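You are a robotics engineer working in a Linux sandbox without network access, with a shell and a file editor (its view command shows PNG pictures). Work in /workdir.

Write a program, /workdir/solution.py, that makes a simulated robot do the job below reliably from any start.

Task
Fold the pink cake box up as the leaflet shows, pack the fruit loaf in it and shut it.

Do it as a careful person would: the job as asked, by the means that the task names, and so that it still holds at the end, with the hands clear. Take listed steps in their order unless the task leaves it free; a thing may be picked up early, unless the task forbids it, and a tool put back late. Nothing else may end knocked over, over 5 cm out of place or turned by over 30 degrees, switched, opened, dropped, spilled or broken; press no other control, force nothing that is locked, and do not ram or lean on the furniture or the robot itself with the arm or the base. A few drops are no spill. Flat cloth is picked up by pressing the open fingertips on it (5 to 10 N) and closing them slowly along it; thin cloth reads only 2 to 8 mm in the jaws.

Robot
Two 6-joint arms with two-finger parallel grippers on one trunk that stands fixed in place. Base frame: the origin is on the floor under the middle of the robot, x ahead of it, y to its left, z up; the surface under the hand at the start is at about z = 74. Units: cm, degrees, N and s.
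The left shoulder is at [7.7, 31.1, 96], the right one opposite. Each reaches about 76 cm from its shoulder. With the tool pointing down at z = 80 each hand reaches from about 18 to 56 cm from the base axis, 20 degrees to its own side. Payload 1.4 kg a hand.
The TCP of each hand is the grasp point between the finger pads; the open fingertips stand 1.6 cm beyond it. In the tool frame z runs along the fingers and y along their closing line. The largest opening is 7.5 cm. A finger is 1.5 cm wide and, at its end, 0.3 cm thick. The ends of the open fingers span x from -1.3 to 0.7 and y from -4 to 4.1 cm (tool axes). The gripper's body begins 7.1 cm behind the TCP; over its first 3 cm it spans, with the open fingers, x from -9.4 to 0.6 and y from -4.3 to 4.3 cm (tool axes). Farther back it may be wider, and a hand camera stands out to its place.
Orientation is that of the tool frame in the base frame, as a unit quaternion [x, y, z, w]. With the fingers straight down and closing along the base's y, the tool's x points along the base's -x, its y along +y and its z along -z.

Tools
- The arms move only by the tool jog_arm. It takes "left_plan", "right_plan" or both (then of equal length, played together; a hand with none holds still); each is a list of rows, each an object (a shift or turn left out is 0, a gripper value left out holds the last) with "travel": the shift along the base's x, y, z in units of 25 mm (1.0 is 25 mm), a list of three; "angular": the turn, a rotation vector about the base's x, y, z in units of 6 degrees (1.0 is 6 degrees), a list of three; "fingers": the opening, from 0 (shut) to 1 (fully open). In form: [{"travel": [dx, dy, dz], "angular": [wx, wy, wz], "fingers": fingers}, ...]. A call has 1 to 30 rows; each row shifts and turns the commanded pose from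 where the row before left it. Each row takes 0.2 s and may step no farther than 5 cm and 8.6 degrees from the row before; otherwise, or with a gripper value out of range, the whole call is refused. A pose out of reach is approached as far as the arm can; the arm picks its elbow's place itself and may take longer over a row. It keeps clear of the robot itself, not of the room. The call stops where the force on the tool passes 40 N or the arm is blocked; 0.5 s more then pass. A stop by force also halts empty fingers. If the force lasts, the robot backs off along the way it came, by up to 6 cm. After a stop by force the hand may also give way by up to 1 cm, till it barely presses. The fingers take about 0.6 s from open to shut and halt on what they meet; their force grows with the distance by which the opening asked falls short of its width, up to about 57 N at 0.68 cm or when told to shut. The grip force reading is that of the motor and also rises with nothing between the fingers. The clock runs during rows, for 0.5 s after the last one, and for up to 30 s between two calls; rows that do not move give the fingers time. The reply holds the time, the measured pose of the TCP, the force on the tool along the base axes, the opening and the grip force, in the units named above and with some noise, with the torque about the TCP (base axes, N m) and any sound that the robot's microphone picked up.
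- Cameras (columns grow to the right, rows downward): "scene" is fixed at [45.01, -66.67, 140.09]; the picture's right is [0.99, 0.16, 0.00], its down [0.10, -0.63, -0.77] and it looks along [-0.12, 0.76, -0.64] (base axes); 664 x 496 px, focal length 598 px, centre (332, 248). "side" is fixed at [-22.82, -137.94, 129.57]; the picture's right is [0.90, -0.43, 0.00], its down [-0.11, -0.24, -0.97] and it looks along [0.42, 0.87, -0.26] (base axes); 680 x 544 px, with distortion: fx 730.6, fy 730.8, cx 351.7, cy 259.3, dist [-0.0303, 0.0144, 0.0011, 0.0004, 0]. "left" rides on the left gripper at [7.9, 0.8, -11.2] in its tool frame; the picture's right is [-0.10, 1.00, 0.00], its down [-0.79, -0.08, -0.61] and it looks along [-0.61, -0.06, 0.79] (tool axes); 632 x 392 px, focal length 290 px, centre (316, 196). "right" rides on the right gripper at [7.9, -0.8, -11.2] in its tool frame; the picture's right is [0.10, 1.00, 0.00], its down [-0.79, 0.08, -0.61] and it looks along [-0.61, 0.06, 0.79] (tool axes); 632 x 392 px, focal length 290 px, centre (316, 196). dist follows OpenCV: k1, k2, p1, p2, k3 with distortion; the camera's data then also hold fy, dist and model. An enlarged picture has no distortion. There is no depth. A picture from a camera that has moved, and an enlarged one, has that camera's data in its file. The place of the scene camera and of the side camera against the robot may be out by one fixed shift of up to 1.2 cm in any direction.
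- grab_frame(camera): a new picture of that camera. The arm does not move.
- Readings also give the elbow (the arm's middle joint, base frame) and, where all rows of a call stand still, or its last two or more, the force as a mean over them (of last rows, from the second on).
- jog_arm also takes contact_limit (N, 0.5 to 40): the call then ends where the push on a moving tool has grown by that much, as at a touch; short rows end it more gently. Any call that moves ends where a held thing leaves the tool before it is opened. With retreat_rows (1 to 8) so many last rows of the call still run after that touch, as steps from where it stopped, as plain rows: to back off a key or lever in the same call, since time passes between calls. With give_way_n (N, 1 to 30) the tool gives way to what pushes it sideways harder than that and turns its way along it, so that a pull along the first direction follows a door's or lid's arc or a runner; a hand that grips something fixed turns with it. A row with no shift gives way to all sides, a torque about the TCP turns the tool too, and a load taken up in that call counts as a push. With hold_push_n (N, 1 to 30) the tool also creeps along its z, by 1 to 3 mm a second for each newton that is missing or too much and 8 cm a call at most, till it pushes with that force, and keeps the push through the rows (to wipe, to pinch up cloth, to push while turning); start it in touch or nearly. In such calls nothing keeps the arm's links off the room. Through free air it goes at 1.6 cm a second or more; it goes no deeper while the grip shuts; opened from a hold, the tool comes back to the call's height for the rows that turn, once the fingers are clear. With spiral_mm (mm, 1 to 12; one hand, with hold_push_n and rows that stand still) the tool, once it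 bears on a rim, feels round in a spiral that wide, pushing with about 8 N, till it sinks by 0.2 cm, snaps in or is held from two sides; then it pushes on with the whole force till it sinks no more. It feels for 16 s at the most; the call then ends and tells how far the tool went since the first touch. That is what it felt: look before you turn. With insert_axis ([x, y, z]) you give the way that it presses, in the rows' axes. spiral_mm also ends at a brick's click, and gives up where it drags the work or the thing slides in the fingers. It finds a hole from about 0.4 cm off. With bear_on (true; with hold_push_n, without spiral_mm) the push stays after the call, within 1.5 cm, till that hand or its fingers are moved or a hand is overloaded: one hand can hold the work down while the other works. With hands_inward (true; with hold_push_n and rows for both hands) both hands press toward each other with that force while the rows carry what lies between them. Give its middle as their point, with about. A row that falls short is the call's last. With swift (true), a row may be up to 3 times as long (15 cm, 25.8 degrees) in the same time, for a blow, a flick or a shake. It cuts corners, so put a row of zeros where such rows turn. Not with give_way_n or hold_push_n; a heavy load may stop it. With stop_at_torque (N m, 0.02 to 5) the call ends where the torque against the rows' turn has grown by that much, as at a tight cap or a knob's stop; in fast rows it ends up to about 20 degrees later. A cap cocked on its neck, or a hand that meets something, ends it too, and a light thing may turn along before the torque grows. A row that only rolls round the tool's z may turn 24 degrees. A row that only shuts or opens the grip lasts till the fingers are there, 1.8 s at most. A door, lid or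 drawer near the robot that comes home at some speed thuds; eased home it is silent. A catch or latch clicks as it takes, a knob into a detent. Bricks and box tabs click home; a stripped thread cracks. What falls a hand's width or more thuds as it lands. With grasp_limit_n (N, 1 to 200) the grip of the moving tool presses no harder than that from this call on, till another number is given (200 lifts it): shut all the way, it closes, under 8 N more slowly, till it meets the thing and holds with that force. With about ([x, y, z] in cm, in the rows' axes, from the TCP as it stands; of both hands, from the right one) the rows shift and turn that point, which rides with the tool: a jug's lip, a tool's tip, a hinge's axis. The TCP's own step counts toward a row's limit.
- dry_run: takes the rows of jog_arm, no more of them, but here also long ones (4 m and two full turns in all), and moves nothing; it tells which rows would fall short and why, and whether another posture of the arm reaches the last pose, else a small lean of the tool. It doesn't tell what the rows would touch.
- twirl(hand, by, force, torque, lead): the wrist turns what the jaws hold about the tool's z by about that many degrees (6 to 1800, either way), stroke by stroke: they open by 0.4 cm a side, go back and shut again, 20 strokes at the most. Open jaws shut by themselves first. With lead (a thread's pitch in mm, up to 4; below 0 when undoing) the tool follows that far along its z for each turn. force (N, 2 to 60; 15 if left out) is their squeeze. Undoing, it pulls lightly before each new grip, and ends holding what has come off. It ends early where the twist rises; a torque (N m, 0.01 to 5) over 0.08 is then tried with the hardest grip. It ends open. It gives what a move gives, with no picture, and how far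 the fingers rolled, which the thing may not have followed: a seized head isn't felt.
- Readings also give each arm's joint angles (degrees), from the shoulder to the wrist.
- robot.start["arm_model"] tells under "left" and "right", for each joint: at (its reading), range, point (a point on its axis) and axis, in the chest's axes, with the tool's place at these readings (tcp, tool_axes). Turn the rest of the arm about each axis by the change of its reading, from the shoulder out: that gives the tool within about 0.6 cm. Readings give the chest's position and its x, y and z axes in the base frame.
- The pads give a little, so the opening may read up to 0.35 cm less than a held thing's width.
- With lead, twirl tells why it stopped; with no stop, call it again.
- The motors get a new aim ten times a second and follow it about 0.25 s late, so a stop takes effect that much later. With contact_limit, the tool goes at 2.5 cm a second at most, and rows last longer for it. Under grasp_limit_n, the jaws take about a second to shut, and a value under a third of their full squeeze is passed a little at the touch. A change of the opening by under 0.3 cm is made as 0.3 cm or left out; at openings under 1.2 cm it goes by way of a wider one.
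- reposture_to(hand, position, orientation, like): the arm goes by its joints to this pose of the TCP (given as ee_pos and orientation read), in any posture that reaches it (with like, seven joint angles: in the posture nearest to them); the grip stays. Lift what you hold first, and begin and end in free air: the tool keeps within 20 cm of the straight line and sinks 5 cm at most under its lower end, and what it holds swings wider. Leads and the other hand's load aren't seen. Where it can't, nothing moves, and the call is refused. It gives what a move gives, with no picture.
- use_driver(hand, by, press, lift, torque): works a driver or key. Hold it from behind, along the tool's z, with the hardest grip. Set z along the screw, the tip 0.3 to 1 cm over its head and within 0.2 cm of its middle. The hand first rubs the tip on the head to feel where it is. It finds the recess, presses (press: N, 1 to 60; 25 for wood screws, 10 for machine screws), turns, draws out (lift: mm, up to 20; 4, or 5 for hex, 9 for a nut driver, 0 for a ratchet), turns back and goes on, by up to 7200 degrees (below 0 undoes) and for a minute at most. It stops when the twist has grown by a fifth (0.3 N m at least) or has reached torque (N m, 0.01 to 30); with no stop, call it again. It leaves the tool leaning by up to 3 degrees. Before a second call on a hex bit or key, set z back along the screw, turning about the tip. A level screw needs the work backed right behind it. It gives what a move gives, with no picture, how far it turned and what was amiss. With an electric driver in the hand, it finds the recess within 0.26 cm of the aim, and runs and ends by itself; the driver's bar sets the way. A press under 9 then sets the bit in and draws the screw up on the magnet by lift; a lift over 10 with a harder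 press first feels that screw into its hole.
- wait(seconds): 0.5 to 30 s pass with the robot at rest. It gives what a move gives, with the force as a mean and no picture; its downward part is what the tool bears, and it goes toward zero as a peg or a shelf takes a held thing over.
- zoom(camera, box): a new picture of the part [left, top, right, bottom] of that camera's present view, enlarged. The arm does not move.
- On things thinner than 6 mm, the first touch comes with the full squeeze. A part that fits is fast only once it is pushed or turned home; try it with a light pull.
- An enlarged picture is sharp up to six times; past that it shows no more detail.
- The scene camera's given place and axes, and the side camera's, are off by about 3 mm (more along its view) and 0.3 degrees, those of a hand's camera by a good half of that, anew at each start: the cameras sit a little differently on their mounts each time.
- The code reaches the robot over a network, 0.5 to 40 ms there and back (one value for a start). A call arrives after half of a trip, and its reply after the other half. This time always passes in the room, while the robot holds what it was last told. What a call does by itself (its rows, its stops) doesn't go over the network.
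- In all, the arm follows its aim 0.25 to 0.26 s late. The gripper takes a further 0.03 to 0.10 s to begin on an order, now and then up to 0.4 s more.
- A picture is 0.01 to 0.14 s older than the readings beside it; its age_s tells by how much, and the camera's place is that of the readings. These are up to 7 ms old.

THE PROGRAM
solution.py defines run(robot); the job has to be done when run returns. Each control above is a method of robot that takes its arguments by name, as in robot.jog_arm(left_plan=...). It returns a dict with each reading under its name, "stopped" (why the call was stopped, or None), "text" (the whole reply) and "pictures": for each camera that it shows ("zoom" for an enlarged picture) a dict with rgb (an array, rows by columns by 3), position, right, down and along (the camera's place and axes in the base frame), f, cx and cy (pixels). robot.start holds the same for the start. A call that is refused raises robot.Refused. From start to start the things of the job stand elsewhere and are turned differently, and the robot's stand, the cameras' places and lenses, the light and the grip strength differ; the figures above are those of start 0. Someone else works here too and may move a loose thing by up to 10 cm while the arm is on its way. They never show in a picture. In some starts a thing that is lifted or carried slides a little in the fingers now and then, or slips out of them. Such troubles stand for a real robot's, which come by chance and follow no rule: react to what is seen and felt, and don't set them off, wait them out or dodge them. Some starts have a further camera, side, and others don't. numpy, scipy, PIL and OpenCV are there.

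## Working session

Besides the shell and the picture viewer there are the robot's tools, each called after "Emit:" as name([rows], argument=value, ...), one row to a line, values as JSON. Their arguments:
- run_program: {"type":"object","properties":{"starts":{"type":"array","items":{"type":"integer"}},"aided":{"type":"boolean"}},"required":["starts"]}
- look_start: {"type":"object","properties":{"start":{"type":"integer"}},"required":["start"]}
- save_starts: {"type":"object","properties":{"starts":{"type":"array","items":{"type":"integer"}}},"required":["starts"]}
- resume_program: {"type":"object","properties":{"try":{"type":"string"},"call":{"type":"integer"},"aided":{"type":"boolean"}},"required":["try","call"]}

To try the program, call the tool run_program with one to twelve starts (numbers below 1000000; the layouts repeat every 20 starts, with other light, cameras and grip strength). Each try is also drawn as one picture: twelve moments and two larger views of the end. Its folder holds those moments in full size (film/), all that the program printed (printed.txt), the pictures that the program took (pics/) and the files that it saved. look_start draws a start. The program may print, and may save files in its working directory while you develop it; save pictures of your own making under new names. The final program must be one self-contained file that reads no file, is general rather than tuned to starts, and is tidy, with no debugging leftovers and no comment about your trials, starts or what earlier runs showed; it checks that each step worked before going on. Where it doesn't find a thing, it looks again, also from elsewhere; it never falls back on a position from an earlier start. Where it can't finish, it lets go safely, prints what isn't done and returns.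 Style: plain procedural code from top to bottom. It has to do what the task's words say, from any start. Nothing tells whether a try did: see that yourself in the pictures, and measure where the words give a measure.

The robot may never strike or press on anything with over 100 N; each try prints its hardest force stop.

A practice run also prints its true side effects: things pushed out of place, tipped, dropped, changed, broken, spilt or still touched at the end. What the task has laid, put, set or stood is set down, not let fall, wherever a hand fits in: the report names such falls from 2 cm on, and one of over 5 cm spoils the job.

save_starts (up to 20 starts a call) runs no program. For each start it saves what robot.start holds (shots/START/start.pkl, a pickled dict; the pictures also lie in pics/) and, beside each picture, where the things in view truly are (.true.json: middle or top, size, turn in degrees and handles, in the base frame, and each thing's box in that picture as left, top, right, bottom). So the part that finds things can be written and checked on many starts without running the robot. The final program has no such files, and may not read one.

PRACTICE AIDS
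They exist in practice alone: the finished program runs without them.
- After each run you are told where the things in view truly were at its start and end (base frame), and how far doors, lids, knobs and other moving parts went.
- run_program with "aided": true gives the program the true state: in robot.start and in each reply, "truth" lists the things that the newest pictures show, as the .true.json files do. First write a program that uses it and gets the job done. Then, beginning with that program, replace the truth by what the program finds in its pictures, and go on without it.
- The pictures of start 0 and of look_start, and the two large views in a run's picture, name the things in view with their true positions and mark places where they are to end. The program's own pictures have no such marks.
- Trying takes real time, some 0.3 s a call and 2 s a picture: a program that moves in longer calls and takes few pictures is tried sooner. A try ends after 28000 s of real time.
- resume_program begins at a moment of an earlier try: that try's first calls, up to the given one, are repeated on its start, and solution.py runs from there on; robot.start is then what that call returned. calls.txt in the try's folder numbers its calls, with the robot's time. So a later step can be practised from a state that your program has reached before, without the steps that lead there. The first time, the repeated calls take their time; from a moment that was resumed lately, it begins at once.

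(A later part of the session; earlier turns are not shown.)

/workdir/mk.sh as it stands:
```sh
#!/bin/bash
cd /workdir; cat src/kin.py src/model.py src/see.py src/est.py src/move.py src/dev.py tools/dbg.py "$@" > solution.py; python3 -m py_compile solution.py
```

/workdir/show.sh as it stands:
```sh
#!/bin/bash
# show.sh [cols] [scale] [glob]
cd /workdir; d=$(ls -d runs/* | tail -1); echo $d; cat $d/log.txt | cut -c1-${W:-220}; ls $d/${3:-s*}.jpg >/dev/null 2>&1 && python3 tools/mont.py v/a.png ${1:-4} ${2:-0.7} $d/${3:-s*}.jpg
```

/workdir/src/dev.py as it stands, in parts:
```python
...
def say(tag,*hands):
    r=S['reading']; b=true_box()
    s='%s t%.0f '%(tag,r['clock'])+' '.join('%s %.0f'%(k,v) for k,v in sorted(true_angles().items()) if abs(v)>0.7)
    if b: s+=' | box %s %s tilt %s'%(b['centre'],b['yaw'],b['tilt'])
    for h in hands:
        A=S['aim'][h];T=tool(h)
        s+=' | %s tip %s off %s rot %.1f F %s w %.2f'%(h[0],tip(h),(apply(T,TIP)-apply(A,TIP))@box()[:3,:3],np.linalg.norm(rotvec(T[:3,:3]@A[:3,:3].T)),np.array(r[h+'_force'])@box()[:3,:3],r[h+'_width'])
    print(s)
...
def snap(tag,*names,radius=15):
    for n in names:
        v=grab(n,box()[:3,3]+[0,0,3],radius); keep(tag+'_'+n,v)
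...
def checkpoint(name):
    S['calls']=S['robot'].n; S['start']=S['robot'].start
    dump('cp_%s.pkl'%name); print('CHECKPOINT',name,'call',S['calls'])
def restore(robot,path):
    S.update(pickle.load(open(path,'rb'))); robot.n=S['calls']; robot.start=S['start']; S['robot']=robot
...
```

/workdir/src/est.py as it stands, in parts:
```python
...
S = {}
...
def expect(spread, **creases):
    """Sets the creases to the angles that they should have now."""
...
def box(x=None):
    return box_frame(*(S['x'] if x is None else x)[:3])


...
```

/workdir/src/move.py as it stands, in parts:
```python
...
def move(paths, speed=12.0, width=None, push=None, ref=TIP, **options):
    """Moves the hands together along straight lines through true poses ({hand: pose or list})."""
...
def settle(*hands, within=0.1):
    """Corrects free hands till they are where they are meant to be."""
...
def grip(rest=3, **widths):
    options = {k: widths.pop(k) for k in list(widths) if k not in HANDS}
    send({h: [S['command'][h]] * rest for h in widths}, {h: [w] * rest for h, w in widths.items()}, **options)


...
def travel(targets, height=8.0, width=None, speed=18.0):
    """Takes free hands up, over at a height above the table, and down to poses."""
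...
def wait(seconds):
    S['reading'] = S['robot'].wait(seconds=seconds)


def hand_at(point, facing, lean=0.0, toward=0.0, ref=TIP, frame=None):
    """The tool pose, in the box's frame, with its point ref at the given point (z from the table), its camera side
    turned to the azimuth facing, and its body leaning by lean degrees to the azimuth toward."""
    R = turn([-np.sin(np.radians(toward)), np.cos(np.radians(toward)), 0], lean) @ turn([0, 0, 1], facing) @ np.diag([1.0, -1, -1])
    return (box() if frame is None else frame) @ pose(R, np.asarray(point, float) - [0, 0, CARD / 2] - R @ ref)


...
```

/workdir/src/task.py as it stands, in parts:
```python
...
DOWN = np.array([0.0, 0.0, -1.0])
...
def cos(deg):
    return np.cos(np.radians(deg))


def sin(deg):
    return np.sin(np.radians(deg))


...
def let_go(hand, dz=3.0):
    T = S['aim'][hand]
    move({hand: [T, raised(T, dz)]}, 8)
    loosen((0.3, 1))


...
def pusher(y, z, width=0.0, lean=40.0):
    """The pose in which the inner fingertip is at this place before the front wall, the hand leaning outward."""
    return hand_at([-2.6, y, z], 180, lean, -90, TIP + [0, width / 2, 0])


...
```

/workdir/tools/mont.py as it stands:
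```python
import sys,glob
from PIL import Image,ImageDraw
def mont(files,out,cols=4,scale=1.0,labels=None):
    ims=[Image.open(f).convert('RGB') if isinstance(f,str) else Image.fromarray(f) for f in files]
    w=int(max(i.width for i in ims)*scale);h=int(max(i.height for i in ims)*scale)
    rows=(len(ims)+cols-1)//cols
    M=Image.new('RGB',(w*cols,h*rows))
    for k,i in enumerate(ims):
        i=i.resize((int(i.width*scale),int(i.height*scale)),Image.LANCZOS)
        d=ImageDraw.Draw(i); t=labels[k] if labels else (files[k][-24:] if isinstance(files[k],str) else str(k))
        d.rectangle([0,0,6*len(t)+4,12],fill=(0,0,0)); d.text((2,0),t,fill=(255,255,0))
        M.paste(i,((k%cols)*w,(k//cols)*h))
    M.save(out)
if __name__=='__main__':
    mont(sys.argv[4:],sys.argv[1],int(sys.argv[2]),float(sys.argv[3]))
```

Emit:
resume_program(try="041_start17", call=148, aided=true)

```text
start 17: the program ran to its end; ended at 320 s after 25 calls; force stops 0; side effects: none; picture: runs/043_start17/film.png
truly, at the start (base frame, cm): pink cake box middle [37.4, 1.9, 74.1], turned -100.0 degrees; fruit loaf middle [40.1, -21.6, 75.5], turned -105.0 degrees; pink cake box inside top [37.5, 1.9, 74.3], turned -100.0 degrees; pink cake box right side middle [35.6, -8.2, 74.1], turned to -0.0 degrees (shut 90.0, open 0.0); pink cake box right back ear middle [43.2, -9.6, 74.1], turned to 0.0 degrees (shut 90.0, open 0.0); pink cake box right front ear middle [27.9, -6.8, 74.1], turned to -0.0 degrees (shut 90.0, open 0.0); pink cake box right lid wing middle [50.9, -9.6, 74.1], turned to 0.0 degrees (shut 90.0, open 0.0); cake box leaflet middle [65.9, 44.6, 87.3], turned -92.0 degrees; pink cake box back wall middle [45.1, 0.5, 74.1], turned to -0.0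 degrees (shut 90.0, open 0.0); pink cake box front wall middle [29.7, 3.3, 74.1], turned to -0.0 degrees (shut 90.0, open 0.0); pink cake box lid middle [52.3, -0.7, 74.1], turned to -0.0 degrees (shut 90.0, open 0.0); pink cake box wall top middle [26.7, 3.8, 74.1], turned to -0.0 degrees (shut 90.0, open 0.0); pink cake box inner wall middle [23.8, 4.4, 74.1], turned to -0.0 degrees (shut 90.0, open 0.0); pink cake box lid flap middle [59.0, -1.9, 74.1], turned to -0.0 degrees (shut 90.0, open 0.0); pink cake box left front ear middle [31.6, 13.4, 74.1], turned to -0.0 degrees (shut 90.0, open 0.0); pink cake box left side middle [39.2, 12.1, 74.1], turned to -0.0 degrees (shut 90.0, open 0.0)
truly, at the end (base frame, cm): pink cake box middle [38.7, -3.1, 74.2], turned 0.0 degrees; fruit loaf middle [39.7, -25.3, 75.5], turned -151.0 degrees; pink cake box inside top [38.7, -2.9, 74.3], turned 0.0 degrees; pink cake box wall top middle [38.7, -7.9, 79.6], turned to 69.9 degrees (shut 90.0, open 0.0); pink cake box left front ear middle [33.9, -7.9, 76.9], turned to 89.6 degrees (shut 90.0, open 0.0); pink cake box inner wall middle [38.7, -7.5, 77.1], turned to 108.2 degrees (shut 90.0, open 0.0); pink cake box front wall middle [38.7, -8.3, 76.8], turned to 89.8 degrees (shut 90.0, open 0.0); pink cake box left side middle [31.0, -3.1, 76.8], turned to 88.4 degrees (shut 90.0, open 0.0); pink cake box right front ear middle [43.5, -8.0, 76.9], turned to 89.6 degrees (shut 90.0, open 0.0); pink cake box lid middle [38.8, 12.0, 74.2], turned to 0.0 degrees (shut 90.0, open 0.0); pink cake box left back ear middle [31.0, 4.7, 76.8], turned to -1.7 degrees (shut 90.0, open 0.0); pink cake box left lid wing middle [29.8, 12.3, 74.2], turned to 0.2 degrees (shut 90.0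, open 0.0); pink cake box lid flap middle [38.8, 18.9, 74.2], turned to 0.0 degrees (shut 90.0, open 0.0); pink cake box right side middle [46.5, -3.1, 76.8], turned to 88.4 degrees (shut 90.0, open 0.0); pink cake box back wall middle [38.8, 4.7, 74.1], turned to -0.0 degrees (shut 90.0, open 0.0); pink cake box right back ear middle [46.8, 4.6, 76.8], turned to -5.1 degrees (shut 90.0, open 0.0)
truly, parts that move: pink cake box right side turns from 90 (shut) to 0 (open) degrees: -0 at the start, -0 to 90 on the way, 88.4 at the end; pink cake box right back ear turns from 90 (shut) to 0 (open) degrees: 0 at the start, -5.1 to 0 on the way, -5.1 at the end; pink cake box right front ear turns from 90 (shut) to 0 (open) degrees: -0 at the start, -0 to 101.5 on the way, 89.6 at the end; pink cake box right lid wing turns from 90 (shut) to 0 (open) degrees: 0 at the start, 0 to 0 on the way, 0 at the end; pink cake box back wall turns from 90 (shut) to 0 (open) degrees: -0 at the start, -0.2 to -0 on the way, -0 at the end; pink cake box front wall turns from 90 (shut) to 0 (open) degrees: -0 at the start, -0 to 91.2 on the way, 89.8 at the end; pink cake box lid turns from 90 (shut) to 0 (open) degrees: -0 at the start, -0 to 0.1 on the way, 0 at the end; pink cake box wall top turns from 90 (shut) to 0 (open) degrees: -0 at the start, -0 to 97.2 on the way, 69.9 at the end
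```

```bash
cd /workdir; W=250 ./show.sh 4 0.7
```

```text
runs/043_start17
roll105 t284 bearL -2 bearR -5 fearL 100 fearR 101 front 91 inner 37 sideL 86 sideR 86 top 62 | box [38.2, -3.6, 74.1] 0.0 tilt 0 | r tip [-2.91 -4.38  5.07] off [-0.31 -0.01  0.21] rot 1.3 F [-3.76 -4.14 12.7 ] w 3.26
roll120 t286 bearL -2 bearR -5 fearL 99 fearR 100 front 91 inner 39 sideL 86 sideR 87 top 64 | box [38.2, -3.6, 74.1] 0.0 tilt 0 | r tip [-2.88 -4.27  5.17] off [-0.28 -0.07  0.74] rot 1.1 F [-4.65 -5.25 14.4 ] w 2.96
roll135 t287 bearL -2 bearR -5 fearL 90 fearR 90 front 88 inner 41 sideL 90 sideR 90 top 97 | box [38.2, -3.6, 74.1] 0.0 tilt 0 | r tip [-3.18 -3.91  3.36] off [-0.58  0.04 -0.34] rot 1.1 F [-4.47 -2.65  5.3 ] w 2.69
roll150 t289 bearL -2 bearR -5 fearL 90 fearR 90 front 89 inner 51 sideL 90 sideR 90 top 97 | box [38.2, -3.5, 74.1] 0.0 tilt 0 | r tip [-3.16 -3.93  2.84] off [-0.56  0.1   0.08] rot 1.2 F [-2.87 -2.73  5.1 ] w 2.54
roll150 t291 bearL -2 bearR -5 fearL 90 fearR 90 front 89 inner 53 sideL 90 sideR 90 top 97 | box [38.3, -3.6, 74.1] 0.0 tilt 0 | r tip [-3.07 -3.7   1.94] off [-0.47  0.05  0.13] rot 1.3 F [-3.66 -4.04  5.7 ] w 2.94
roll155 t292 bearL -2 bearR -5 fearL 90 fearR 90 front 89 inner 55 sideL 90 sideR 90 top 97 | box [38.3, -3.6, 74.1] 0.0 tilt 0 | r tip [-3.1  -3.71  1.69] off [-0.5   0.06  0.7 ] rot 1.2 F [ 1.01 -0.79  6.1 ] w 2.94
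  NOTE 157 stopped in row 3 (right hand): the held thing left the tool; the commanded pose is now the measured one
  slip stop
roll168 t295 bearL -2 bearR -5 fearL 90 fearR 90 front 89 inner 86 sideL 89 sideR 89 top 81 | box [38.5, -3.1, 74.1] 0.0 tilt 0 | r tip [-2.57 -3.96  1.34] off [0.03 0.35 0.64] rot 1.0 F [2.37 2.92 0.3 ] w 1.86
home t296 bearL -2 bearR -5 fearL 90 fearR 90 front 90 inner 108 sideL 88 sideR 88 top 72 | box [38.7, -2.9, 74.2] 0.0 tilt 1 | r tip [-2.36 -4.25  1.42] off [0.24 0.56 0.72] rot 1.0 F [4.15 4.54 2.2 ] w 0.86
squeezed t302 bearL -2 bearR -5 fearL 90 fearR 90 front 90 inner 108 sideL 88 sideR 88 top 72 | box [38.7, -3.0, 74.2] 0.0 tilt 1 | r tip [-2.34 -4.31  1.4 ] off [0.26 0.5  0.7 ] rot 0.9 F [3.56 3.54 1.1 ] w 0.86
opened t304 bearL -2 bearR -5 fearL 90 fearR 90 front 90 inner 109 sideL 88 sideR 88 top 70 | box [38.7, -3.1, 74.2] 0.0 tilt 0 | r tip [-2.01 -4.63  1.24] off [0.59 0.18 0.54] rot 1.3 F [ 2.48  2.03 -0.6 ] w 2.98
out t307 bearL -2 bearR -5 fearL 90 fearR 90 front 90 inner 109 sideL 88 sideR 88 top 70 | box [38.7, -3.1, 74.2] 0.0 tilt 0 | r tip [-2.98 -5.17  6.87] off [-0.38 -0.37 -0.13] rot 0.9 F [-0.41  0.6  -2.1 ] w 0.00
CHECKPOINT rolled call 163
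press10 t315 bearL -2 bearR -5 fearL 90 fearR 90 front 90 inner 108 sideL 88 sideR 88 top 70 | box [38.7, -3.1, 74.1] 0.0 tilt 0 | r tip [-2.74 -4.42  5.77] off [-0.14  0.28  0.07] rot 0.8 F [ 1.49  0.62 15.9 ] w 0.00
press20 t316 bearL -2 bearR -5 fearL 90 fearR 90 front 90 inner 108 sideL 88 sideR 88 top 70 | box [38.7, -3.1, 74.1] 0.0 tilt 0 | r tip [-2.98 -4.57  5.63] off [-0.38  0.13 -0.07] rot 0.9 F [ 1.7  -0.38 25.2 ] w 0.00
press30 t317 bearL -2 bearR -5 fearL 90 fearR 90 front 90 inner 108 sideL 88 sideR 88 top 70 | box [38.7, -3.1, 74.1] 0.0 tilt 0 | r tip [-3.18 -4.73  5.26] off [-0.58 -0.03 -0.44] rot 1.4 F [ 1.62 -1.98 32.8 ] w 0.00
end t320 bearL -2 bearR -5 fearL 90 fearR 90 front 90 inner 108 sideL 88 sideR 88 top 70 | box [38.7, -3.1, 74.2] 0.0 tilt 0 | r tip [-2.79 -4.7   8.07] off [-0.19 -0.    0.07] rot 0.3 F [-0.79 -0.61 -3.7 ] w 0.00
```

```bash
cd /workdir; cat > src/exp3.py <<'EOF'
def main(robot):
    restore(robot,'/workdir/runs/041_start17/cp_squeezed.pkl')
    hand='right'
    move({hand: [pusher(-4.2, 2.5, 1.2, 0), pusher(-2.4, 2.4, 3.0, 0)]}, 2, width={hand: [1.2,3.0]}, slips=3)
    say('open', hand)
    move({hand: [pusher(-2.6, 1.1, 2.8, 0)]}, 2, width={hand: 2.8}, slips=3, push={hand: 4*DOWN})
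    say('low', hand)
    move({hand: [pusher(-3.4, 0.7, 2.0, 0)]}, 2, width={hand: 2.0}, slips=3, push={hand: 2*DOWN})
    say('low2', hand)
    move({hand: [pusher(-4.3, 0.7, 1.0, 0)]}, 2, width={hand: 1.0}, slips=3)
    say('home', hand)
    grip(6, **{hand: 0}, slips=3)
    say('squeezed', hand)
    grip(4, **{hand: 3})
    say('opened', hand)
    move({hand: hand_at([-2.6,-4.8,7],180)}, 6, free=True)
    grip(4, **{hand: 0})
    say('out', hand)
    checkpoint('rolled')
    T=lambda z: hand_at([-2.6,-4.7,z],-90)
    move({hand: T(7)}, 8, free=True); settle(hand)
    for f in (10,20,30):
        move({hand: [T(5.7)]}, 3, push={hand: f*DOWN})
        say('press%d'%f, hand)
    snap('press', 'side', 'right')
    move({hand: [T(5.7),T(8)]}, 6)
    say('end', hand)
    travel({hand: hand_at([-3,-1,7],-90,20,90)})
    snap('end', 'side', 'right')
    print(S['reading'].get('truth'))
EOF
./mk.sh src/task.py src/exp3.py
```

```text
(no output)
```

Emit:
resume_program(try="041_start17", call=161, aided=true)

```text
start 17: the program ran to its end; ended at 321 s after 20 calls; force stops 0; side effects: none; picture: runs/044_start17/film.png
truly, at the start (base frame, cm): pink cake box middle [37.4, 1.9, 74.1], turned -100.0 degrees; fruit loaf middle [40.1, -21.6, 75.5], turned -105.0 degrees; pink cake box inside top [37.5, 1.9, 74.3], turned -100.0 degrees; pink cake box right side middle [35.6, -8.2, 74.1], turned to -0.0 degrees (shut 90.0, open 0.0); pink cake box right back ear middle [43.2, -9.6, 74.1], turned to 0.0 degrees (shut 90.0, open 0.0); pink cake box right front ear middle [27.9, -6.8, 74.1], turned to -0.0 degrees (shut 90.0, open 0.0); pink cake box right lid wing middle [50.9, -9.6, 74.1], turned to 0.0 degrees (shut 90.0, open 0.0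); cake box leaflet middle [65.9, 44.6, 87.3], turned -92.0 degrees; pink cake box back wall middle [45.1, 0.5, 74.1], turned to -0.0 degrees (shut 90.0, open 0.0); pink cake box front wall middle [29.7, 3.3, 74.1], turned to -0.0 degrees (shut 90.0, open 0.0); pink cake box lid middle [52.3, -0.7, 74.1], turned to -0.0 degrees (shut 90.0, open 0.0); pink cake box wall top middle [26.7, 3.8, 74.1], turned to -0.0 degrees (shut 90.0, open 0.0); pink cake box inner wall middle [23.8, 4.4, 74.1], turned to -0.0 degrees (shut 90.0, open 0.0); pink cake box lid flap middle [59.0, -1.9, 74.1], turned to -0.0 degrees (shut 90.0, open 0.0); pink cake box left front ear middle [31.6, 13.4, 74.1], turned to -0.0 degrees (shut 90.0, open 0.0); pink cake box left side middle [39.2, 12.1, 74.1], turned to -0.0 degrees (shut 90.0, open 0.0)
truly, at the end (base frame, cm): pink cake box middle [38.5, -3.6, 74.2], turned 0.0 degrees; fruit loaf middle [39.7, -25.3, 75.5], turned -151.0 degrees; pink cake box inside top [38.5, -3.4, 74.3], turned 0.0 degrees; pink cake box wall top middle [38.5, -8.4, 79.5], turned to 88.5 degrees (shut 90.0, open 0.0); pink cake box inner wall middle [38.5, -8.0, 76.8], turned to 90.8 degrees (shut 90.0, open 0.0); pink cake box front wall middle [38.5, -8.7, 76.8], turned to 89.5 degrees (shut 90.0, open 0.0); pink cake box left side middle [30.8, -3.5, 76.8], turned to 89.2 degrees (shut 90.0, open 0.0); pink cake box lid middle [38.6, 11.6, 74.2], turned to 0.0 degrees (shut 90.0, open 0.0); pink cake box left back ear middle [30.8, 4.2, 76.8], turned to -1.7 degrees (shut 90.0, open 0.0); pink cake box left lid wing middle [29.6, 11.8, 74.2], turned to 0.2 degrees (shut 90.0, open 0.0); pink cake box lid flap middle [38.6, 18.4, 74.2], turned to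 0.0 degrees (shut 90.0, open 0.0); pink cake box right side middle [46.2, -3.6, 76.8], turned to 89.2 degrees (shut 90.0, open 0.0); pink cake box back wall middle [38.6, 4.3, 74.2], turned to -0.0 degrees (shut 90.0, open 0.0); pink cake box right back ear middle [46.5, 4.2, 76.8], turned to -5.1 degrees (shut 90.0, open 0.0); pink cake box right lid wing middle [47.6, 11.8, 74.2], turned to 0.0 degrees (shut 90.0, open 0.0); cake box leaflet middle [65.9, 44.6, 87.3], turned -92.0 degrees
truly, parts that move: pink cake box right side turns from 90 (shut) to 0 (open) degrees: -0 at the start, -0 to 89.2 on the way, 89.2 at the end; pink cake box right back ear turns from 90 (shut) to 0 (open) degrees: 0 at the start, -5.1 to 0 on the way, -5.1 at the end; pink cake box right front ear turns from 90 (shut) to 0 (open) degrees: -0 at the start, -0 to -0 on the way, -0 at the end; pink cake box right lid wing turns from 90 (shut) to 0 (open) degrees: 0 at the start, 0 to 0 on the way, 0 at the end; pink cake box back wall turns from 90 (shut) to 0 (open) degrees: -0 at the start, -0 to -0 on the way, -0 at the end; pink cake box front wall turns from 90 (shut) to 0 (open) degrees: -0 at the start, -0 to 90.5 on the way, 89.5 at the end; pink cake box lid turns from 90 (shut) to 0 (open) degrees: -0 at the start, -0 to -0 on the way, 0 at the end; pink cake box wall top turns from 90 (shut) to 0 (open) degrees: -0 at the start, -0 to 88.5 on the way, 88.5 at the end
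```

```bash
cd /workdir; W=1500 ./show.sh 4 0.7
```

```text
runs/044_start17
open t295 bearL -2 bearR -5 fearL 89 front 88 inner 73 sideL 88 sideR 88 top 74 | box [38.3, -3.7, 74.1] -1.0 tilt 0 | r tip [-3.14 -3.92  2.59] off [-0.54 -0.02  0.19] rot 1.6 F [-4.06 -4.24  2.3 ] w 2.98
low t296 bearL -2 bearR -5 fearL 90 front 88 inner 80 sideL 88 sideR 88 top 81 | box [38.4, -4.0, 74.1] 0.0 tilt 0 | r tip [-2.57 -4.36  0.64] off [ 0.03 -0.36 -0.46] rot 0.6 F [0.19 0.6  3.8 ] w 2.70
low2 t298 bearL -2 bearR -5 fearL 90 front 89 inner 92 sideL 88 sideR 88 top 78 | box [38.5, -3.7, 74.1] 0.0 tilt 0 | r tip [-2.47 -4.49  0.56] off [ 0.13 -0.09 -0.14] rot 0.5 F [0.68 1.71 5.9 ] w 1.90
  NOTE 165 stopped in row 2 (right hand): the held thing left the tool; the commanded pose is now the measured one
  slip stop
home t300 bearL -2 bearR -5 fearL 90 front 90 inner 102 sideL 89 sideR 89 top 77 | box [38.5, -3.5, 74.2] 0.0 tilt 0 | r tip [-2.4  -4.74  0.47] off [ 0.2   0.06 -0.23] rot 0.6 F [ 1.67  2.52 -1.9 ] w 1.04
squeezed t302 bearL -2 bearR -5 fearL 90 front 90 inner 103 sideL 89 sideR 89 top 78 | box [38.5, -3.5, 74.2] 0.0 tilt 0 | r tip [-2.38 -4.77  0.48] off [ 0.22  0.03 -0.22] rot 0.6 F [ 1.57  2.72 -2.  ] w 0.85
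opened t303 bearL -2 bearR -5 fearL 90 front 90 inner 101 sideL 89 sideR 89 top 78 | box [38.5, -3.6, 74.2] 0.0 tilt 0 | r tip [-2.36 -4.78  0.49] off [ 0.24  0.02 -0.21] rot 0.7 F [ 1.57  2.62 -1.6 ] w 2.94
out t306 bearL -2 bearR -5 fearL 90 front 90 inner 101 sideL 89 sideR 89 top 78 | box [38.5, -3.6, 74.2] 0.0 tilt 0 | r tip [-2.99 -5.11  7.03] off [-0.39 -0.31  0.03] rot 0.8 F [-1.2   0.39 -1.8 ] w 0.00
CHECKPOINT rolled call 170
  NOTE 175 heard: click, click
press10 t314 bearL -2 bearR -5 fearL 90 front 90 inner 96 sideL 89 sideR 89 top 83 | box [38.5, -3.6, 74.1] 0.0 tilt 0 | r tip [-3.14 -4.73  5.69] off [-0.54 -0.03 -0.01] rot 1.1 F [ 0.61 -1.29 14.4 ] w 0.00
press20 t316 bearL -2 bearR -5 fearL 90 front 90 inner 91 sideL 89 sideR 89 top 88 | box [38.5, -3.6, 74.2] 0.0 tilt 0 | r tip [-3.19 -4.7   5.6 ] off [-0.59 -0.   -0.1 ] rot 1.3 F [-1.09 -0.71 24.  ] w 0.00
press30 t317 bearL -2 bearR -5 fearL 91 front 90 inner 91 sideL 89 sideR 89 top 88 | box [38.5, -3.6, 74.2] 0.0 tilt 0 | r tip [-3.57 -4.9   5.13] off [-0.97 -0.2  -0.57] rot 2.0 F [ 0.7  -0.29 34.6 ] w 0.00
end t320 bearL -2 bearR -5 front 90 inner 91 sideL 89 sideR 89 top 88 | box [38.5, -3.6, 74.2] 0.0 tilt 0 | r tip [-2.82 -4.83  8.07] off [-0.22 -0.13  0.07] rot 0.3 F [-0.19 -0.7  -1.8 ] w 0.00
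Traceback (most recent call last):
  File "solution.py", line 726, in run
    try: main(Counted(robot))
         ~~~~^^^^^^^^^^^^^^^^
  File "solution.py", line 1062, in main
    travel({hand: hand_at([-3,-1,7],-90,20,90)})
    ~~~~~~^^^^^^^^^^^^^^^^^^^^^^^^^^^^^^^^^^^^^^
  File "solution.py", line 634, in travel
    raise Failed('the %s hand does not reach %s' % (h, lifted(targets[h])[:3, 3].round(1)))
<run_path>.Failed: the right hand does not reach [35.2 -4.1 83.5]
```

```bash
cd /workdir
cat > src/exp3.py <<'EOF'
def main(robot):
    restore(robot,'/workdir/runs/043_start17/cp_rolled.pkl')
    hand='right'
    S['x'][:2]=38.7,-2.95
    for k in range(2):
        at=lambda z: hand_at([-2.6,-4.75,z],180)
        move({hand: at(7)}, 6, width={hand:3}, free=True)
        move({hand: at(0.6)}, 6, free=True)
        move({hand: at(0.3)}, 3, push={hand: 5*DOWN})
        say('low', hand)
        grip(6, **{hand: 0}, slips=3)
        say('squeezed', hand)
        move({hand: hand_at([-2.6,-4.75,0.3],180,8,90)}, 3, push={hand: 8*DOWN}, slips=3)
        say('leaned', hand)
        move({hand: at(0.5)}, 3, slips=3)
        say('back', hand)
        grip(4, **{hand: 3})
        say('opened', hand)
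        move({hand: at(7)}, 6, free=True)
        grip(4, **{hand: 0})
        T=lambda z: hand_at([-2.6,-4.7,z],-90)
        move({hand: T(7)}, 8, free=True); settle(hand)
        move({hand: [T(5.7),T(5.7)]}, 3, push={hand: [0*DOWN,20*DOWN]})
        say('press', hand)
        done='click' in S['reading']['text']
        move({hand: [T(5.7),T(7)]}, 6)
        if done: break
    print([k for k in S['reading']])
EOF
./mk.sh src/task.py src/exp3.py
```

```text
(no output)
```

Emit:
resume_program(try="043_start17", call=163, aided=true)

```text
start 17: the program ran to its end; ended at 357 s after 28 calls; force stops 0; side effects: none; picture: runs/045_start17/film.png
truly, at the start (base frame, cm): pink cake box middle [37.4, 1.9, 74.1], turned -100.0 degrees; fruit loaf middle [40.1, -21.6, 75.5], turned -105.0 degrees; pink cake box inside top [37.5, 1.9, 74.3], turned -100.0 degrees; pink cake box right side middle [35.6, -8.2, 74.1], turned to -0.0 degrees (shut 90.0, open 0.0); pink cake box right back ear middle [43.2, -9.6, 74.1], turned to 0.0 degrees (shut 90.0, open 0.0); pink cake box right front ear middle [27.9, -6.8, 74.1], turned to -0.0 degrees (shut 90.0, open 0.0); pink cake box right lid wing middle [50.9, -9.6, 74.1], turned to 0.0 degrees (shut 90.0, open 0.0); cake box leaflet middle [65.9, 44.6, 87.3], turned -92.0 degrees; pink cake box back wall middle [45.1, 0.5, 74.1], turned to -0.0 degrees (shut 90.0, open 0.0); pink cake box front wall middle [29.7, 3.3, 74.1], turned to -0.0 degrees (shut 90.0, open 0.0); pink cake box lid middle [52.3, -0.7, 74.1], turned to -0.0 degrees (shut 90.0, open 0.0); pink cake box wall top middle [26.7, 3.8, 74.1], turned to -0.0 degrees (shut 90.0, open 0.0); pink cake box inner wall middle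 [23.8, 4.4, 74.1], turned to -0.0 degrees (shut 90.0, open 0.0); pink cake box lid flap middle [59.0, -1.9, 74.1], turned to -0.0 degrees (shut 90.0, open 0.0); pink cake box left front ear middle [31.6, 13.4, 74.1], turned to -0.0 degrees (shut 90.0, open 0.0); pink cake box left side middle [39.2, 12.1, 74.1], turned to -0.0 degrees (shut 90.0, open 0.0)
truly, at the end (base frame, cm): pink cake box middle [38.2, -3.0, 74.2], turned 0.0 degrees; fruit loaf middle [39.7, -25.3, 75.5], turned -151.0 degrees; pink cake box inside top [38.2, -2.9, 74.3], turned 0.0 degrees; pink cake box wall top middle [38.1, -7.9, 79.5], turned to 89.1 degrees (shut 90.0, open 0.0); pink cake box inner wall middle [38.1, -7.5, 76.8], turned to 90.1 degrees (shut 90.0, open 0.0); pink cake box front wall middle [38.1, -8.2, 76.8], turned to 89.5 degrees (shut 90.0, open 0.0); pink cake box left front ear middle [33.4, -7.9, 76.8], turned to 89.6 degrees (shut 90.0, open 0.0); pink cake box right front ear middle [42.9, -7.9, 76.8], turned to 89.6 degrees (shut 90.0, open 0.0); pink cake box left side middle [30.5, -3.0, 76.8], turned to 89.2 degrees (shut 90.0, open 0.0); pink cake box lid middle [38.2, 12.1, 74.2], turned to 0.0 degrees (shut 90.0, open 0.0); pink cake box right side middle [45.8, -3.1, 76.8], turned to 89.2 degrees (shut 90.0, open 0.0); pink cake box left back ear middle [30.4, 4.7, 76.8], turned to -1.7 degrees (shut 90.0, open 0.0); pink cake box left lid wing middle [29.2, 12.3, 74.2], turned to 0.2 degrees (shut 90.0, open 0.0); pink cake box lid flap middle [38.2, 18.9, 74.2], turned to 0.0 degrees (shut 90.0, open 0.0); pink cake box back wall middle [38.2, 4.8, 74.2], turned to -0.0 degrees (shut 90.0, open 0.0); pink cake box right back ear middle [46.1, 4.7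, 76.8], turned to -5.1 degrees (shut 90.0, open 0.0)
truly, parts that move: pink cake box right side turns from 90 (shut) to 0 (open) degrees: -0 at the start, -0 to 90 on the way, 89.2 at the end; pink cake box right back ear turns from 90 (shut) to 0 (open) degrees: 0 at the start, -5.1 to 0 on the way, -5.1 at the end; pink cake box right front ear turns from 90 (shut) to 0 (open) degrees: -0 at the start, -0 to 101.1 on the way, 89.6 at the end; pink cake box right lid wing turns from 90 (shut) to 0 (open) degrees: 0 at the start, 0 to 0 on the way, 0 at the end; pink cake box back wall turns from 90 (shut) to 0 (open) degrees: -0 at the start, -0.5 to 2.9 on the way, -0 at the end; pink cake box front wall turns from 90 (shut) to 0 (open) degrees: -0 at the start, -0 to 91.2 on the way, 89.5 at the end; pink cake box lid turns from 90 (shut) to 0 (open) degrees: -0 at the start, -0.2 to 0.1 on the way, 0 at the end; pink cake box wall top turns from 90 (shut) to 0 (open) degrees: -0 at the start, -0 to 97.2 on the way, 89.1 at the end
```

```bash
cd /workdir; W=600 ./show.sh 4 0.7
```

```text
runs/045_start17
low t311 bearL -2 bearR -5 fearL 90 fearR 90 front 90 inner 109 sideL 88 sideR 88 top 70 | box [38.7, -3.1, 74.1] 0.0 tilt 0 | r tip [-2.5  -4.54  0.23] off [ 0.1   0.21 -0.07] rot 0.3 F [ 2.01 -0.88 10.2 ] w 2.99
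squeezed t313 bearL -2 bearR -5 fearL 90 fearR 90 front 90 inner 108 sideL 88 sideR 88 top 73 | box [38.8, -2.6, 74.2] -1.0 tilt 0 | r tip [-2.45 -4.5   0.23] off [ 0.15  0.25 -0.07] rot 0.5 F [ 1.7   0.12 10.5 ] w 0.83
leaned t314 back 3 bearL -2 bearR -5 fearL 90 fearR 90 front 90 inner 107 sideL 88 sideR 88 top 73 | box [39.0, -2.4, 74.4] 0.0 tilt 3 | r tip [-2.17 -4.3   0.66] off [0.43 0.45 0.36] rot 2.8 F [-4.43 -6.55 10.7 ] w 0.86
back t316 bearL -2 bearR -5 fearL 90 fearR 90 front 90 inner 108 sideL 88 sideR 88 top 72 | box [38.5, -2.8, 74.2] 0.0 tilt 0 | r tip [-2.63 -4.76  0.34] off [-0.03 -0.01 -0.16] rot 0.4 F [ 4.26  3.64 -1.5 ] w 0.83
opened t317 bearL -2 bearR -5 fearL 90 fearR 90 front 90 inner 109 sideL 88 sideR 88 top 70 | box [38.4, -2.9, 74.2] 0.0 tilt 0 | r tip [-2.63 -4.73  0.31] off [-0.03  0.02 -0.19] rot 0.1 F [ 4.46  3.65 -2.5 ] w 3.04
press t328 bearL -2 bearR -5 fearL 90 fearR 90 front 90 inner 108 sideL 88 sideR 88 top 70 | box [38.4, -2.9, 74.1] 0.0 tilt 0 | r tip [-2.89 -4.62  5.79] off [-0.29  0.08  0.09] rot 0.5 F [ 0.72 -1.89 25.  ] w 0.00
low t337 bearL -2 bearR -5 fearL 90 fearR 90 front 90 inner 109 sideL 88 sideR 88 top 70 | box [38.4, -2.9, 74.1] 0.0 tilt 0 | r tip [-2.45 -4.89  0.22] off [ 0.15 -0.14 -0.08] rot 0.4 F [ 1.09  1.11 10.5 ] w 2.98
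squeezed t339 bearL -2 bearR -5 fearL 90 fearR 90 front 90 inner 107 sideL 88 sideR 88 top 74 | box [38.5, -2.8, 74.2] -1.0 tilt 0 | r tip [-2.34 -4.8   0.2 ] off [ 0.26 -0.05 -0.1 ] rot 0.6 F [2.09 1.42 9.7 ] w 0.83
leaned t340 back 3 bearL -2 bearR -5 fearL 90 fearR 90 front 90 inner 107 sideL 88 sideR 88 top 74 | box [38.7, -2.5, 74.4] 0.0 tilt 3 | r tip [-2.22 -4.41  0.7 ] off [0.38 0.34 0.4 ] rot 2.7 F [-4.43 -7.05 10.7 ] w 0.86
back t342 bearL -2 bearR -5 fearL 90 fearR 90 front 90 inner 108 sideL 88 sideR 88 top 72 | box [38.1, -3.0, 74.2] 0.0 tilt 0 | r tip [-2.7  -4.95  0.31] off [-0.1  -0.2  -0.19] rot 0.4 F [ 4.56  3.85 -1.7 ] w 0.83
opened t343 bearL -2 bearR -5 fearL 90 fearR 90 front 90 inner 106 sideL 88 sideR 88 top 73 | box [38.1, -3.0, 74.2] 0.0 tilt 0 | r tip [-2.7  -4.91  0.33] off [-0.1  -0.16 -0.17] rot 0.2 F [ 3.18  2.33 -1.2 ] w 3.04
  NOTE 190 heard: click, click
press t354 bearL -2 bearR -5 fearL 90 fearR 90 front 90 inner 90 sideL 89 sideR 89 top 89 | box [38.2, -3.0, 74.2] 0.0 tilt 0 | r tip [-2.83 -4.72  5.6 ] off [-0.23 -0.02 -0.1 ] rot 0.8 F [-1.31  0.59 24.3 ] w 0.00
['stopped', 'text', 'clock', 'left_ee_pos', 'left_orientation', 'left_force', 'left_torque', 'left_width', 'left_gripper_force', 'left_joint angles', 'left_elbow', 'right_ee_pos', 'right_orientation', 'right_force', 'right_torque', 'right_width', 'right_gripper_force', 'right_joint angles', 'right_elbow', "right joints allow a turn about the tool's z of", 'chest position', 'chest axes', 'truth', 'pictures']
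```

```bash
cd /workdir; cat > src/exp3.py <<'EOF'
def main(robot):
    restore(robot,'/workdir/runs/041_start17/cp_level.pkl')
    hand,holder='right','left'
    def roll(a, top, r, lean, force):
        y = -5.15 + 0.68 * sin(top) + r * sin(a) - 0.14 * cos(a)
        z = 5.44 + 0.68 * cos(top) + r * cos(a) + 0.14 * sin(a)
        width = (y + 5.3) / cos(lean) + np.interp(a, [90, 135], [1, 0])
        move({hand: pusher(y, z, width, lean)}, 2, width={hand: width}, slips=3,
             push={hand: force * box()[:3, :3] @ [0, max(0, cos(a)), -sin(a)]})
        expect(4, top=top, inner=a - top); say('roll%d' % a, hand)
    let_go(holder, 1)
    move({holder: [hand_at([-3, 7, 7], 180, 33, 95), hand_at([-3, 16, 10], 180)]}, free=True)
    for step in ((105, 80, 1.7, 14, 11), (120, 88, 1.9, 8, 10), (135, 88, 2.5, 4, 8), (150, 88, 3.2, 0, 8)):
        roll(*step)
    wait(10)
    for step in ((150, 88, 4.3, 0, 5), (155, 88, 5.3, 0, 5)):
        roll(*step)
    move({hand: pusher(-3.3, 0.3, 3.0, 0)}, 2, width={hand: 3.0}, slips=3, push={hand: 6*DOWN})
    say('low', hand)
    grip(5, **{hand: 0}, slips=3)
    say('squeezed', hand)
    grip(4, **{hand: 3})
    say('opened', hand)
EOF
./mk.sh src/task.py src/exp3.py
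```

```text
(no output)
```

Emit:
resume_program(try="041_start17", call=148, aided=true)

```text
start 17: the program ran to its end; ended at 308 s after 12 calls; force stops 0; side effects: cake box is still touched; cake box inner is still touched; picture: runs/046_start17/film.png
truly, at the start (base frame, cm): pink cake box middle [37.4, 1.9, 74.1], turned -100.0 degrees; fruit loaf middle [40.1, -21.6, 75.5], turned -105.0 degrees; pink cake box inside top [37.5, 1.9, 74.3], turned -100.0 degrees; pink cake box right side middle [35.6, -8.2, 74.1], turned to -0.0 degrees (shut 90.0, open 0.0); pink cake box right back ear middle [43.2, -9.6, 74.1], turned to 0.0 degrees (shut 90.0, open 0.0); pink cake box right front ear middle [27.9, -6.8, 74.1], turned to -0.0 degrees (shut 90.0, open 0.0); pink cake box right lid wing middle [50.9, -9.6, 74.1], turned to 0.0 degrees (shut 90.0, open 0.0); cake box leaflet middle [65.9, 44.6, 87.3], turned -92.0 degrees; pink cake box back wall middle [45.1, 0.5, 74.1], turned to -0.0 degrees (shut 90.0, open 0.0); pink cake box front wall middle [29.7, 3.3, 74.1], turned to -0.0 degrees (shut 90.0, open 0.0); pink cake box lid middle [52.3, -0.7, 74.1], turned to -0.0 degrees (shut 90.0, open 0.0); pink cake box wall top middle [26.7, 3.8, 74.1], turned to -0.0 degrees (shut 90.0, open 0.0); pink cake box inner wall middle [23.8, 4.4, 74.1], turned to -0.0 degrees (shut 90.0, open 0.0); pink cake box lid flap middle [59.0, -1.9, 74.1], turned to -0.0 degrees (shut 90.0, open 0.0); pink cake box left front ear middle [31.6, 13.4, 74.1], turned to -0.0 degrees (shut 90.0, open 0.0); pink cake box left side middle [39.2, 12.1, 74.1], turned to -0.0 degrees (shut 90.0, open 0.0)
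truly, at the end (base frame, cm): pink cake box middle [38.7, -3.6, 74.1], turned 0.0 degrees; fruit loaf middle [39.7, -25.3, 75.5], turned -151.0 degrees; pink cake box inside top [38.7, -3.4, 74.3], turned 0.0 degrees; pink cake box left front ear middle [34.0, -8.5, 76.8], turned to 89.5 degrees (shut 90.0, open 0.0); pink cake box front wall middle [38.7, -8.8, 76.8], turned to 88.8 degrees (shut 90.0, open 0.0); pink cake box inner wall middle [38.7, -7.6, 77.1], turned to 94.9 degrees (shut 90.0, open 0.0); pink cake box wall top middle [38.7, -8.5, 79.6], turned to 71.7 degrees (shut 90.0, open 0.0); pink cake box left side middle [31.1, -3.6, 76.8], turned to 89.7 degrees (shut 90.0, open 0.0); pink cake box right front ear middle [43.5, -8.4, 76.8], turned to 89.5 degrees (shut 90.0, open 0.0); pink cake box right side middle [46.4, -3.6, 76.8], turned to 89.7 degrees (shut 90.0, open 0.0); pink cake box lid middle [38.7, 11.5, 74.2], turned to 0.1 degrees (shut 90.0, open 0.0); pink cake box left back ear middle [31.0, 4.1, 76.8], turned to -1.7 degrees (shut 90.0, open 0.0); pink cake box left lid wing middle [29.7, 11.7, 74.2], turned to 0.2 degrees (shut 90.0, open 0.0); pink cake box back wall middle [38.7, 4.2, 74.1], turned to -0.0 degrees (shut 90.0, open 0.0); pink cake box lid flap middle [38.7, 18.4, 74.2], turned to 0.2 degrees (shut 90.0, open 0.0); pink cake box right back ear middle [46.6, 4.2, 76.8], turned to -5.1 degrees (shut 90.0, open 0.0)
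truly, parts that move: pink cake box right side turns from 90 (shut) to 0 (open) degrees: -0 at the start, -0 to 90 on the way, 89.7 at the end; pink cake box right back ear turns from 90 (shut) to 0 (open) degrees: 0 at the start, -5.1 to 0 on the way, -5.1 at the end; pink cake box right front ear turns from 90 (shut) to 0 (open) degrees: -0 at the start, -0 to 101.1 on the way, 89.5 at the end; pink cake box right lid wing turns from 90 (shut) to 0 (open) degrees: 0 at the start, 0 to 0 on the way, 0 at the end; pink cake box back wall turns from 90 (shut) to 0 (open) degrees: -0 at the start, -0.9 to -0 on the way, -0 at the end; pink cake box front wall turns from 90 (shut) to 0 (open) degrees: -0 at the start, -0 to 91.2 on the way, 88.8 at the end; pink cake box lid turns from 90 (shut) to 0 (open) degrees: -0 at the start, -0.3 to 0.1 on the way, 0.1 at the end; pink cake box wall top turns from 90 (shut) to 0 (open) degrees: -0 at the start, -0 to 97.3 on the way, 71.7 at the end
```

```bash
cd /workdir; W=600 ./show.sh 4 0.7
```

```text
runs/046_start17
roll105 t284 bearL -2 bearR -5 fearL 100 fearR 101 front 91 inner 37 sideL 86 sideR 86 top 62 | box [38.2, -3.6, 74.1] 0.0 tilt 0 | r tip [-2.89 -4.37  5.08] off [-0.29  0.    0.21] rot 1.3 F [-3.45 -4.44 13.2 ] w 3.26
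roll120 t286 bearL -2 bearR -5 fearL 99 fearR 100 front 91 inner 39 sideL 86 sideR 87 top 64 | box [38.2, -3.6, 74.1] 0.0 tilt 0 | r tip [-2.9  -4.25  5.18] off [-0.3  -0.06  0.74] rot 1.2 F [-3.25 -5.33 14.3 ] w 2.96
roll135 t287 bearL -2 bearR -5 fearL 90 fearR 90 front 88 inner 41 sideL 90 sideR 90 top 97 | box [38.2, -3.6, 74.1] 0.0 tilt 0 | r tip [-3.14 -3.9   3.39] off [-0.54  0.05 -0.31] rot 1.2 F [-4.67 -3.35  5.9 ] w 2.69
roll150 t289 bearL -2 bearR -5 fearL 90 fearR 90 front 89 inner 52 sideL 90 sideR 90 top 97 | box [38.2, -3.6, 74.1] 0.0 tilt 0 | r tip [-3.1  -3.97  2.78] off [-0.5   0.05  0.02] rot 0.9 F [-4.28 -2.44  5.  ] w 2.54
roll150 t301 bearL -2 bearR -5 fearL 90 fearR 90 front 89 inner 54 sideL 90 sideR 90 top 97 | box [38.3, -3.5, 74.1] -1.0 tilt 0 | r tip [-2.92 -3.46  1.79] off [-0.32  0.29 -0.02] rot 1.1 F [-2.77 -2.73  4.3 ] w 2.94
roll155 t303 bearL -2 bearR -5 fearL 90 fearR 90 front 89 inner 58 sideL 90 sideR 90 top 97 | box [38.4, -3.4, 74.1] -1.0 tilt 0 | r tip [-2.81 -3.37  0.78] off [-0.21  0.34  0.06] rot 0.9 F [ 1.6  -0.08  4.9 ] w 3.06
low t304 bearL -2 bearR -5 fearL 90 fearR 90 front 89 inner 60 sideL 90 sideR 90 top 97 | box [38.4, -3.7, 74.1] 0.0 tilt 0 | r tip [-2.46 -3.95  0.18] off [ 0.14  0.85 -0.12] rot 1.7 F [2.85 4.83 4.3 ] w 3.04
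squeezed t306 back -1 bearL -2 bearR -5 fearL 90 fearR 90 front 90 inner 111 sideL 90 sideR 90 top 69 | box [38.7, -3.2, 74.3] 0.0 tilt 1 | r tip [-2.18 -4.44  0.24] off [ 0.42  0.36 -0.06] rot 1.5 F [1.78 2.12 1.9 ] w 0.83
opened t308 bearL -2 bearR -5 fearL 90 fearR 90 front 89 inner 95 sideL 90 sideR 90 top 72 | box [38.7, -3.6, 74.1] 0.0 tilt 0 | r tip [-2.06 -4.72  0.22] off [ 0.54  0.08 -0.08] rot 1.5 F [2.56 4.03 4.  ] w 3.04
```

```bash
cd /workdir; python3 - <<'EOF'
s=open('src/exp3.py').read()
s=s.replace("    wait(10)\n","")
s=s[:s.index("    grip(5, **{hand: 0}, slips=3)")]
s+="""    checkpoint('low')
    for w in (0,0.55,0.88,1.2,3):
        grip(5, **{hand: w}, slips=3)
        say('w%.2f'%w, hand); print(S['reading']['right_gripper_force'])
"""
open('src/exp3.py','w').write(s)
EOF
./mk.sh src/task.py src/exp3.py
```

```text
(no output)
```

Emit:
resume_program(try="041_start17", call=148, aided=true)

```text
start 17: the program ran to its end; ended at 303 s after 14 calls; force stops 0; side effects: cake box is still touched; picture: runs/047_start17/film.png
truly, at the start (base frame, cm): pink cake box middle [37.4, 1.9, 74.1], turned -100.0 degrees; fruit loaf middle [40.1, -21.6, 75.5], turned -105.0 degrees; pink cake box inside top [37.5, 1.9, 74.3], turned -100.0 degrees; pink cake box right side middle [35.6, -8.2, 74.1], turned to -0.0 degrees (shut 90.0, open 0.0); pink cake box right back ear middle [43.2, -9.6, 74.1], turned to 0.0 degrees (shut 90.0, open 0.0); pink cake box right front ear middle [27.9, -6.8, 74.1], turned to -0.0 degrees (shut 90.0, open 0.0); pink cake box right lid wing middle [50.9, -9.6, 74.1], turned to 0.0 degrees (shut 90.0, open 0.0); cake box leaflet middle [65.9, 44.6, 87.3], turned -92.0 degrees; pink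 cake box back wall middle [45.1, 0.5, 74.1], turned to -0.0 degrees (shut 90.0, open 0.0); pink cake box front wall middle [29.7, 3.3, 74.1], turned to -0.0 degrees (shut 90.0, open 0.0); pink cake box lid middle [52.3, -0.7, 74.1], turned to -0.0 degrees (shut 90.0, open 0.0); pink cake box wall top middle [26.7, 3.8, 74.1], turned to -0.0 degrees (shut 90.0, open 0.0); pink cake box inner wall middle [23.8, 4.4, 74.1], turned to -0.0 degrees (shut 90.0, open 0.0); pink cake box lid flap middle [59.0, -1.9, 74.1], turned to -0.0 degrees (shut 90.0, open 0.0); pink cake box left front ear middle [31.6, 13.4, 74.1], turned to -0.0 degrees (shut 90.0, open 0.0); pink cake box left side middle [39.2, 12.1, 74.1], turned to -0.0 degrees (shut 90.0, open 0.0)
truly, at the end (base frame, cm): pink cake box middle [38.8, -3.3, 74.1], turned 0.0 degrees; fruit loaf middle [39.7, -25.3, 75.5], turned -151.0 degrees; pink cake box inside top [38.8, -3.2, 74.3], turned 0.0 degrees; pink cake box left front ear middle [34.0, -8.2, 76.8], turned to 89.6 degrees (shut 90.0, open 0.0); pink cake box front wall middle [38.8, -8.5, 76.8], turned to 89.8 degrees (shut 90.0, open 0.0); pink cake box inner wall middle [38.8, -7.8, 77.1], turned to 109.0 degrees (shut 90.0, open 0.0); pink cake box wall top middle [38.8, -8.2, 79.6], turned to 69.5 degrees (shut 90.0, open 0.0); pink cake box right front ear middle [43.5, -8.2, 76.8], turned to 89.6 degrees (shut 90.0, open 0.0); pink cake box left side middle [31.1, -3.3, 76.8], turned to 89.2 degrees (shut 90.0, open 0.0); pink cake box right side middle [46.5, -3.3, 76.8], turned to 89.3 degrees (shut 90.0, open 0.0); pink cake box lid middle [38.8, 11.8, 74.2], turned to -0.0 degrees (shut 90.0, open 0.0); pink cake box left back ear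 middle [31.0, 4.4, 76.8], turned to -1.7 degrees (shut 90.0, open 0.0); pink cake box left lid wing middle [29.8, 12.1, 74.2], turned to 0.2 degrees (shut 90.0, open 0.0); pink cake box lid flap middle [38.8, 18.6, 74.2], turned to -0.0 degrees (shut 90.0, open 0.0); pink cake box back wall middle [38.8, 4.5, 74.1], turned to 0.0 degrees (shut 90.0, open 0.0); pink cake box right back ear middle [46.7, 4.4, 76.8], turned to -5.1 degrees (shut 90.0, open 0.0)
truly, parts that move: pink cake box right side turns from 90 (shut) to 0 (open) degrees: -0 at the start, -0 to 90 on the way, 89.3 at the end; pink cake box right back ear turns from 90 (shut) to 0 (open) degrees: 0 at the start, -5.1 to 0 on the way, -5.1 at the end; pink cake box right front ear turns from 90 (shut) to 0 (open) degrees: -0 at the start, -0 to 101.1 on the way, 89.6 at the end; pink cake box right lid wing turns from 90 (shut) to 0 (open) degrees: 0 at the start, 0 to 0 on the way, 0 at the end; pink cake box back wall turns from 90 (shut) to 0 (open) degrees: -0 at the start, -0.7 to -0 on the way, 0 at the end; pink cake box front wall turns from 90 (shut) to 0 (open) degrees: -0 at the start, -0 to 91.2 on the way, 89.8 at the end; pink cake box lid turns from 90 (shut) to 0 (open) degrees: -0 at the start, -0.2 to -0 on the way, -0 at the end; pink cake box wall top turns from 90 (shut) to 0 (open) degrees: -0 at the start, -0 to 97.2 on the way, 69.5 at the end
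```

```bash
cd /workdir; W=600 ./show.sh 4 0.7 | tail -14
```

```text
roll150 t291 bearL -2 bearR -5 fearL 90 fearR 90 front 89 inner 54 sideL 90 sideR 90 top 97 | box [38.3, -3.4, 74.1] -1.0 tilt 0 | r tip [-2.91 -3.4   1.82] off [-0.31  0.35  0.01] rot 1.2 F [-3.87 -3.14  3.9 ] w 2.98
roll155 t293 bearL -2 bearR -5 fearL 90 fearR 90 front 89 inner 58 sideL 90 sideR 90 top 97 | box [38.3, -3.3, 74.1] -1.0 tilt 0 | r tip [-2.81 -3.27  0.89] off [-0.21  0.43  0.18] rot 1.1 F [ 0.5  -0.19  4.8 ] w 3.12
low t294 bearL -2 bearR -5 fearL 90 fearR 90 front 89 inner 79 sideL 90 sideR 90 top 84 | box [38.5, -3.6, 74.1] 0.0 tilt 0 | r tip [-2.34 -4.39  0.21] off [ 0.26  0.41 -0.09] rot 1.3 F [3.36 3.93 3.8 ] w 3.06
CHECKPOINT low call 157
w0.00 t296 bearL -2 bearR -5 fearL 90 fearR 90 front 90 inner 110 sideL 90 sideR 90 top 70 | box [38.6, -3.2, 74.2] 0.0 tilt 1 | r tip [-2.17 -4.49  0.25] off [ 0.43  0.31 -0.05] rot 1.5 F [2.36 3.72 1.6 ] w 0.85
58.1
w0.55 t298 bearL -2 bearR -5 fearL 90 fearR 90 front 90 inner 110 sideL 90 sideR 90 top 70 | box [38.6, -3.2, 74.2] 0.0 tilt 1 | r tip [-2.18 -4.51  0.25] off [ 0.42  0.29 -0.05] rot 1.5 F [4.47 3.35 4.4 ] w 0.86
35.3
w0.88 t300 bearL -2 bearR -5 fearL 90 fearR 90 front 90 inner 110 sideL 89 sideR 89 top 70 | box [38.8, -3.4, 74.2] 0.0 tilt 0 | r tip [-1.99 -4.72  0.26] off [ 0.61  0.08 -0.04] rot 1.7 F [0.38 2.4  3.1 ] w 0.88
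22.8
w1.20 t301 bearL -2 bearR -5 fearL 90 fearR 90 front 90 inner 109 sideL 89 sideR 89 top 70 | box [38.8, -3.5, 74.1] 0.0 tilt 0 | r tip [-1.97 -4.77  0.24] off [ 0.63  0.03 -0.06] rot 1.6 F [1.48 1.52 2.1 ] w 1.18
0.2
w3.00 t303 bearL -2 bearR -5 fearL 90 fearR 90 front 90 inner 109 sideL 89 sideR 89 top 70 | box [38.8, -3.3, 74.1] 0.0 tilt 0 | r tip [-2.01 -5.27  0.28] off [ 0.59 -0.47 -0.02] rot 1.5 F [1.6  0.32 3.5 ] w 2.98
0.1
```

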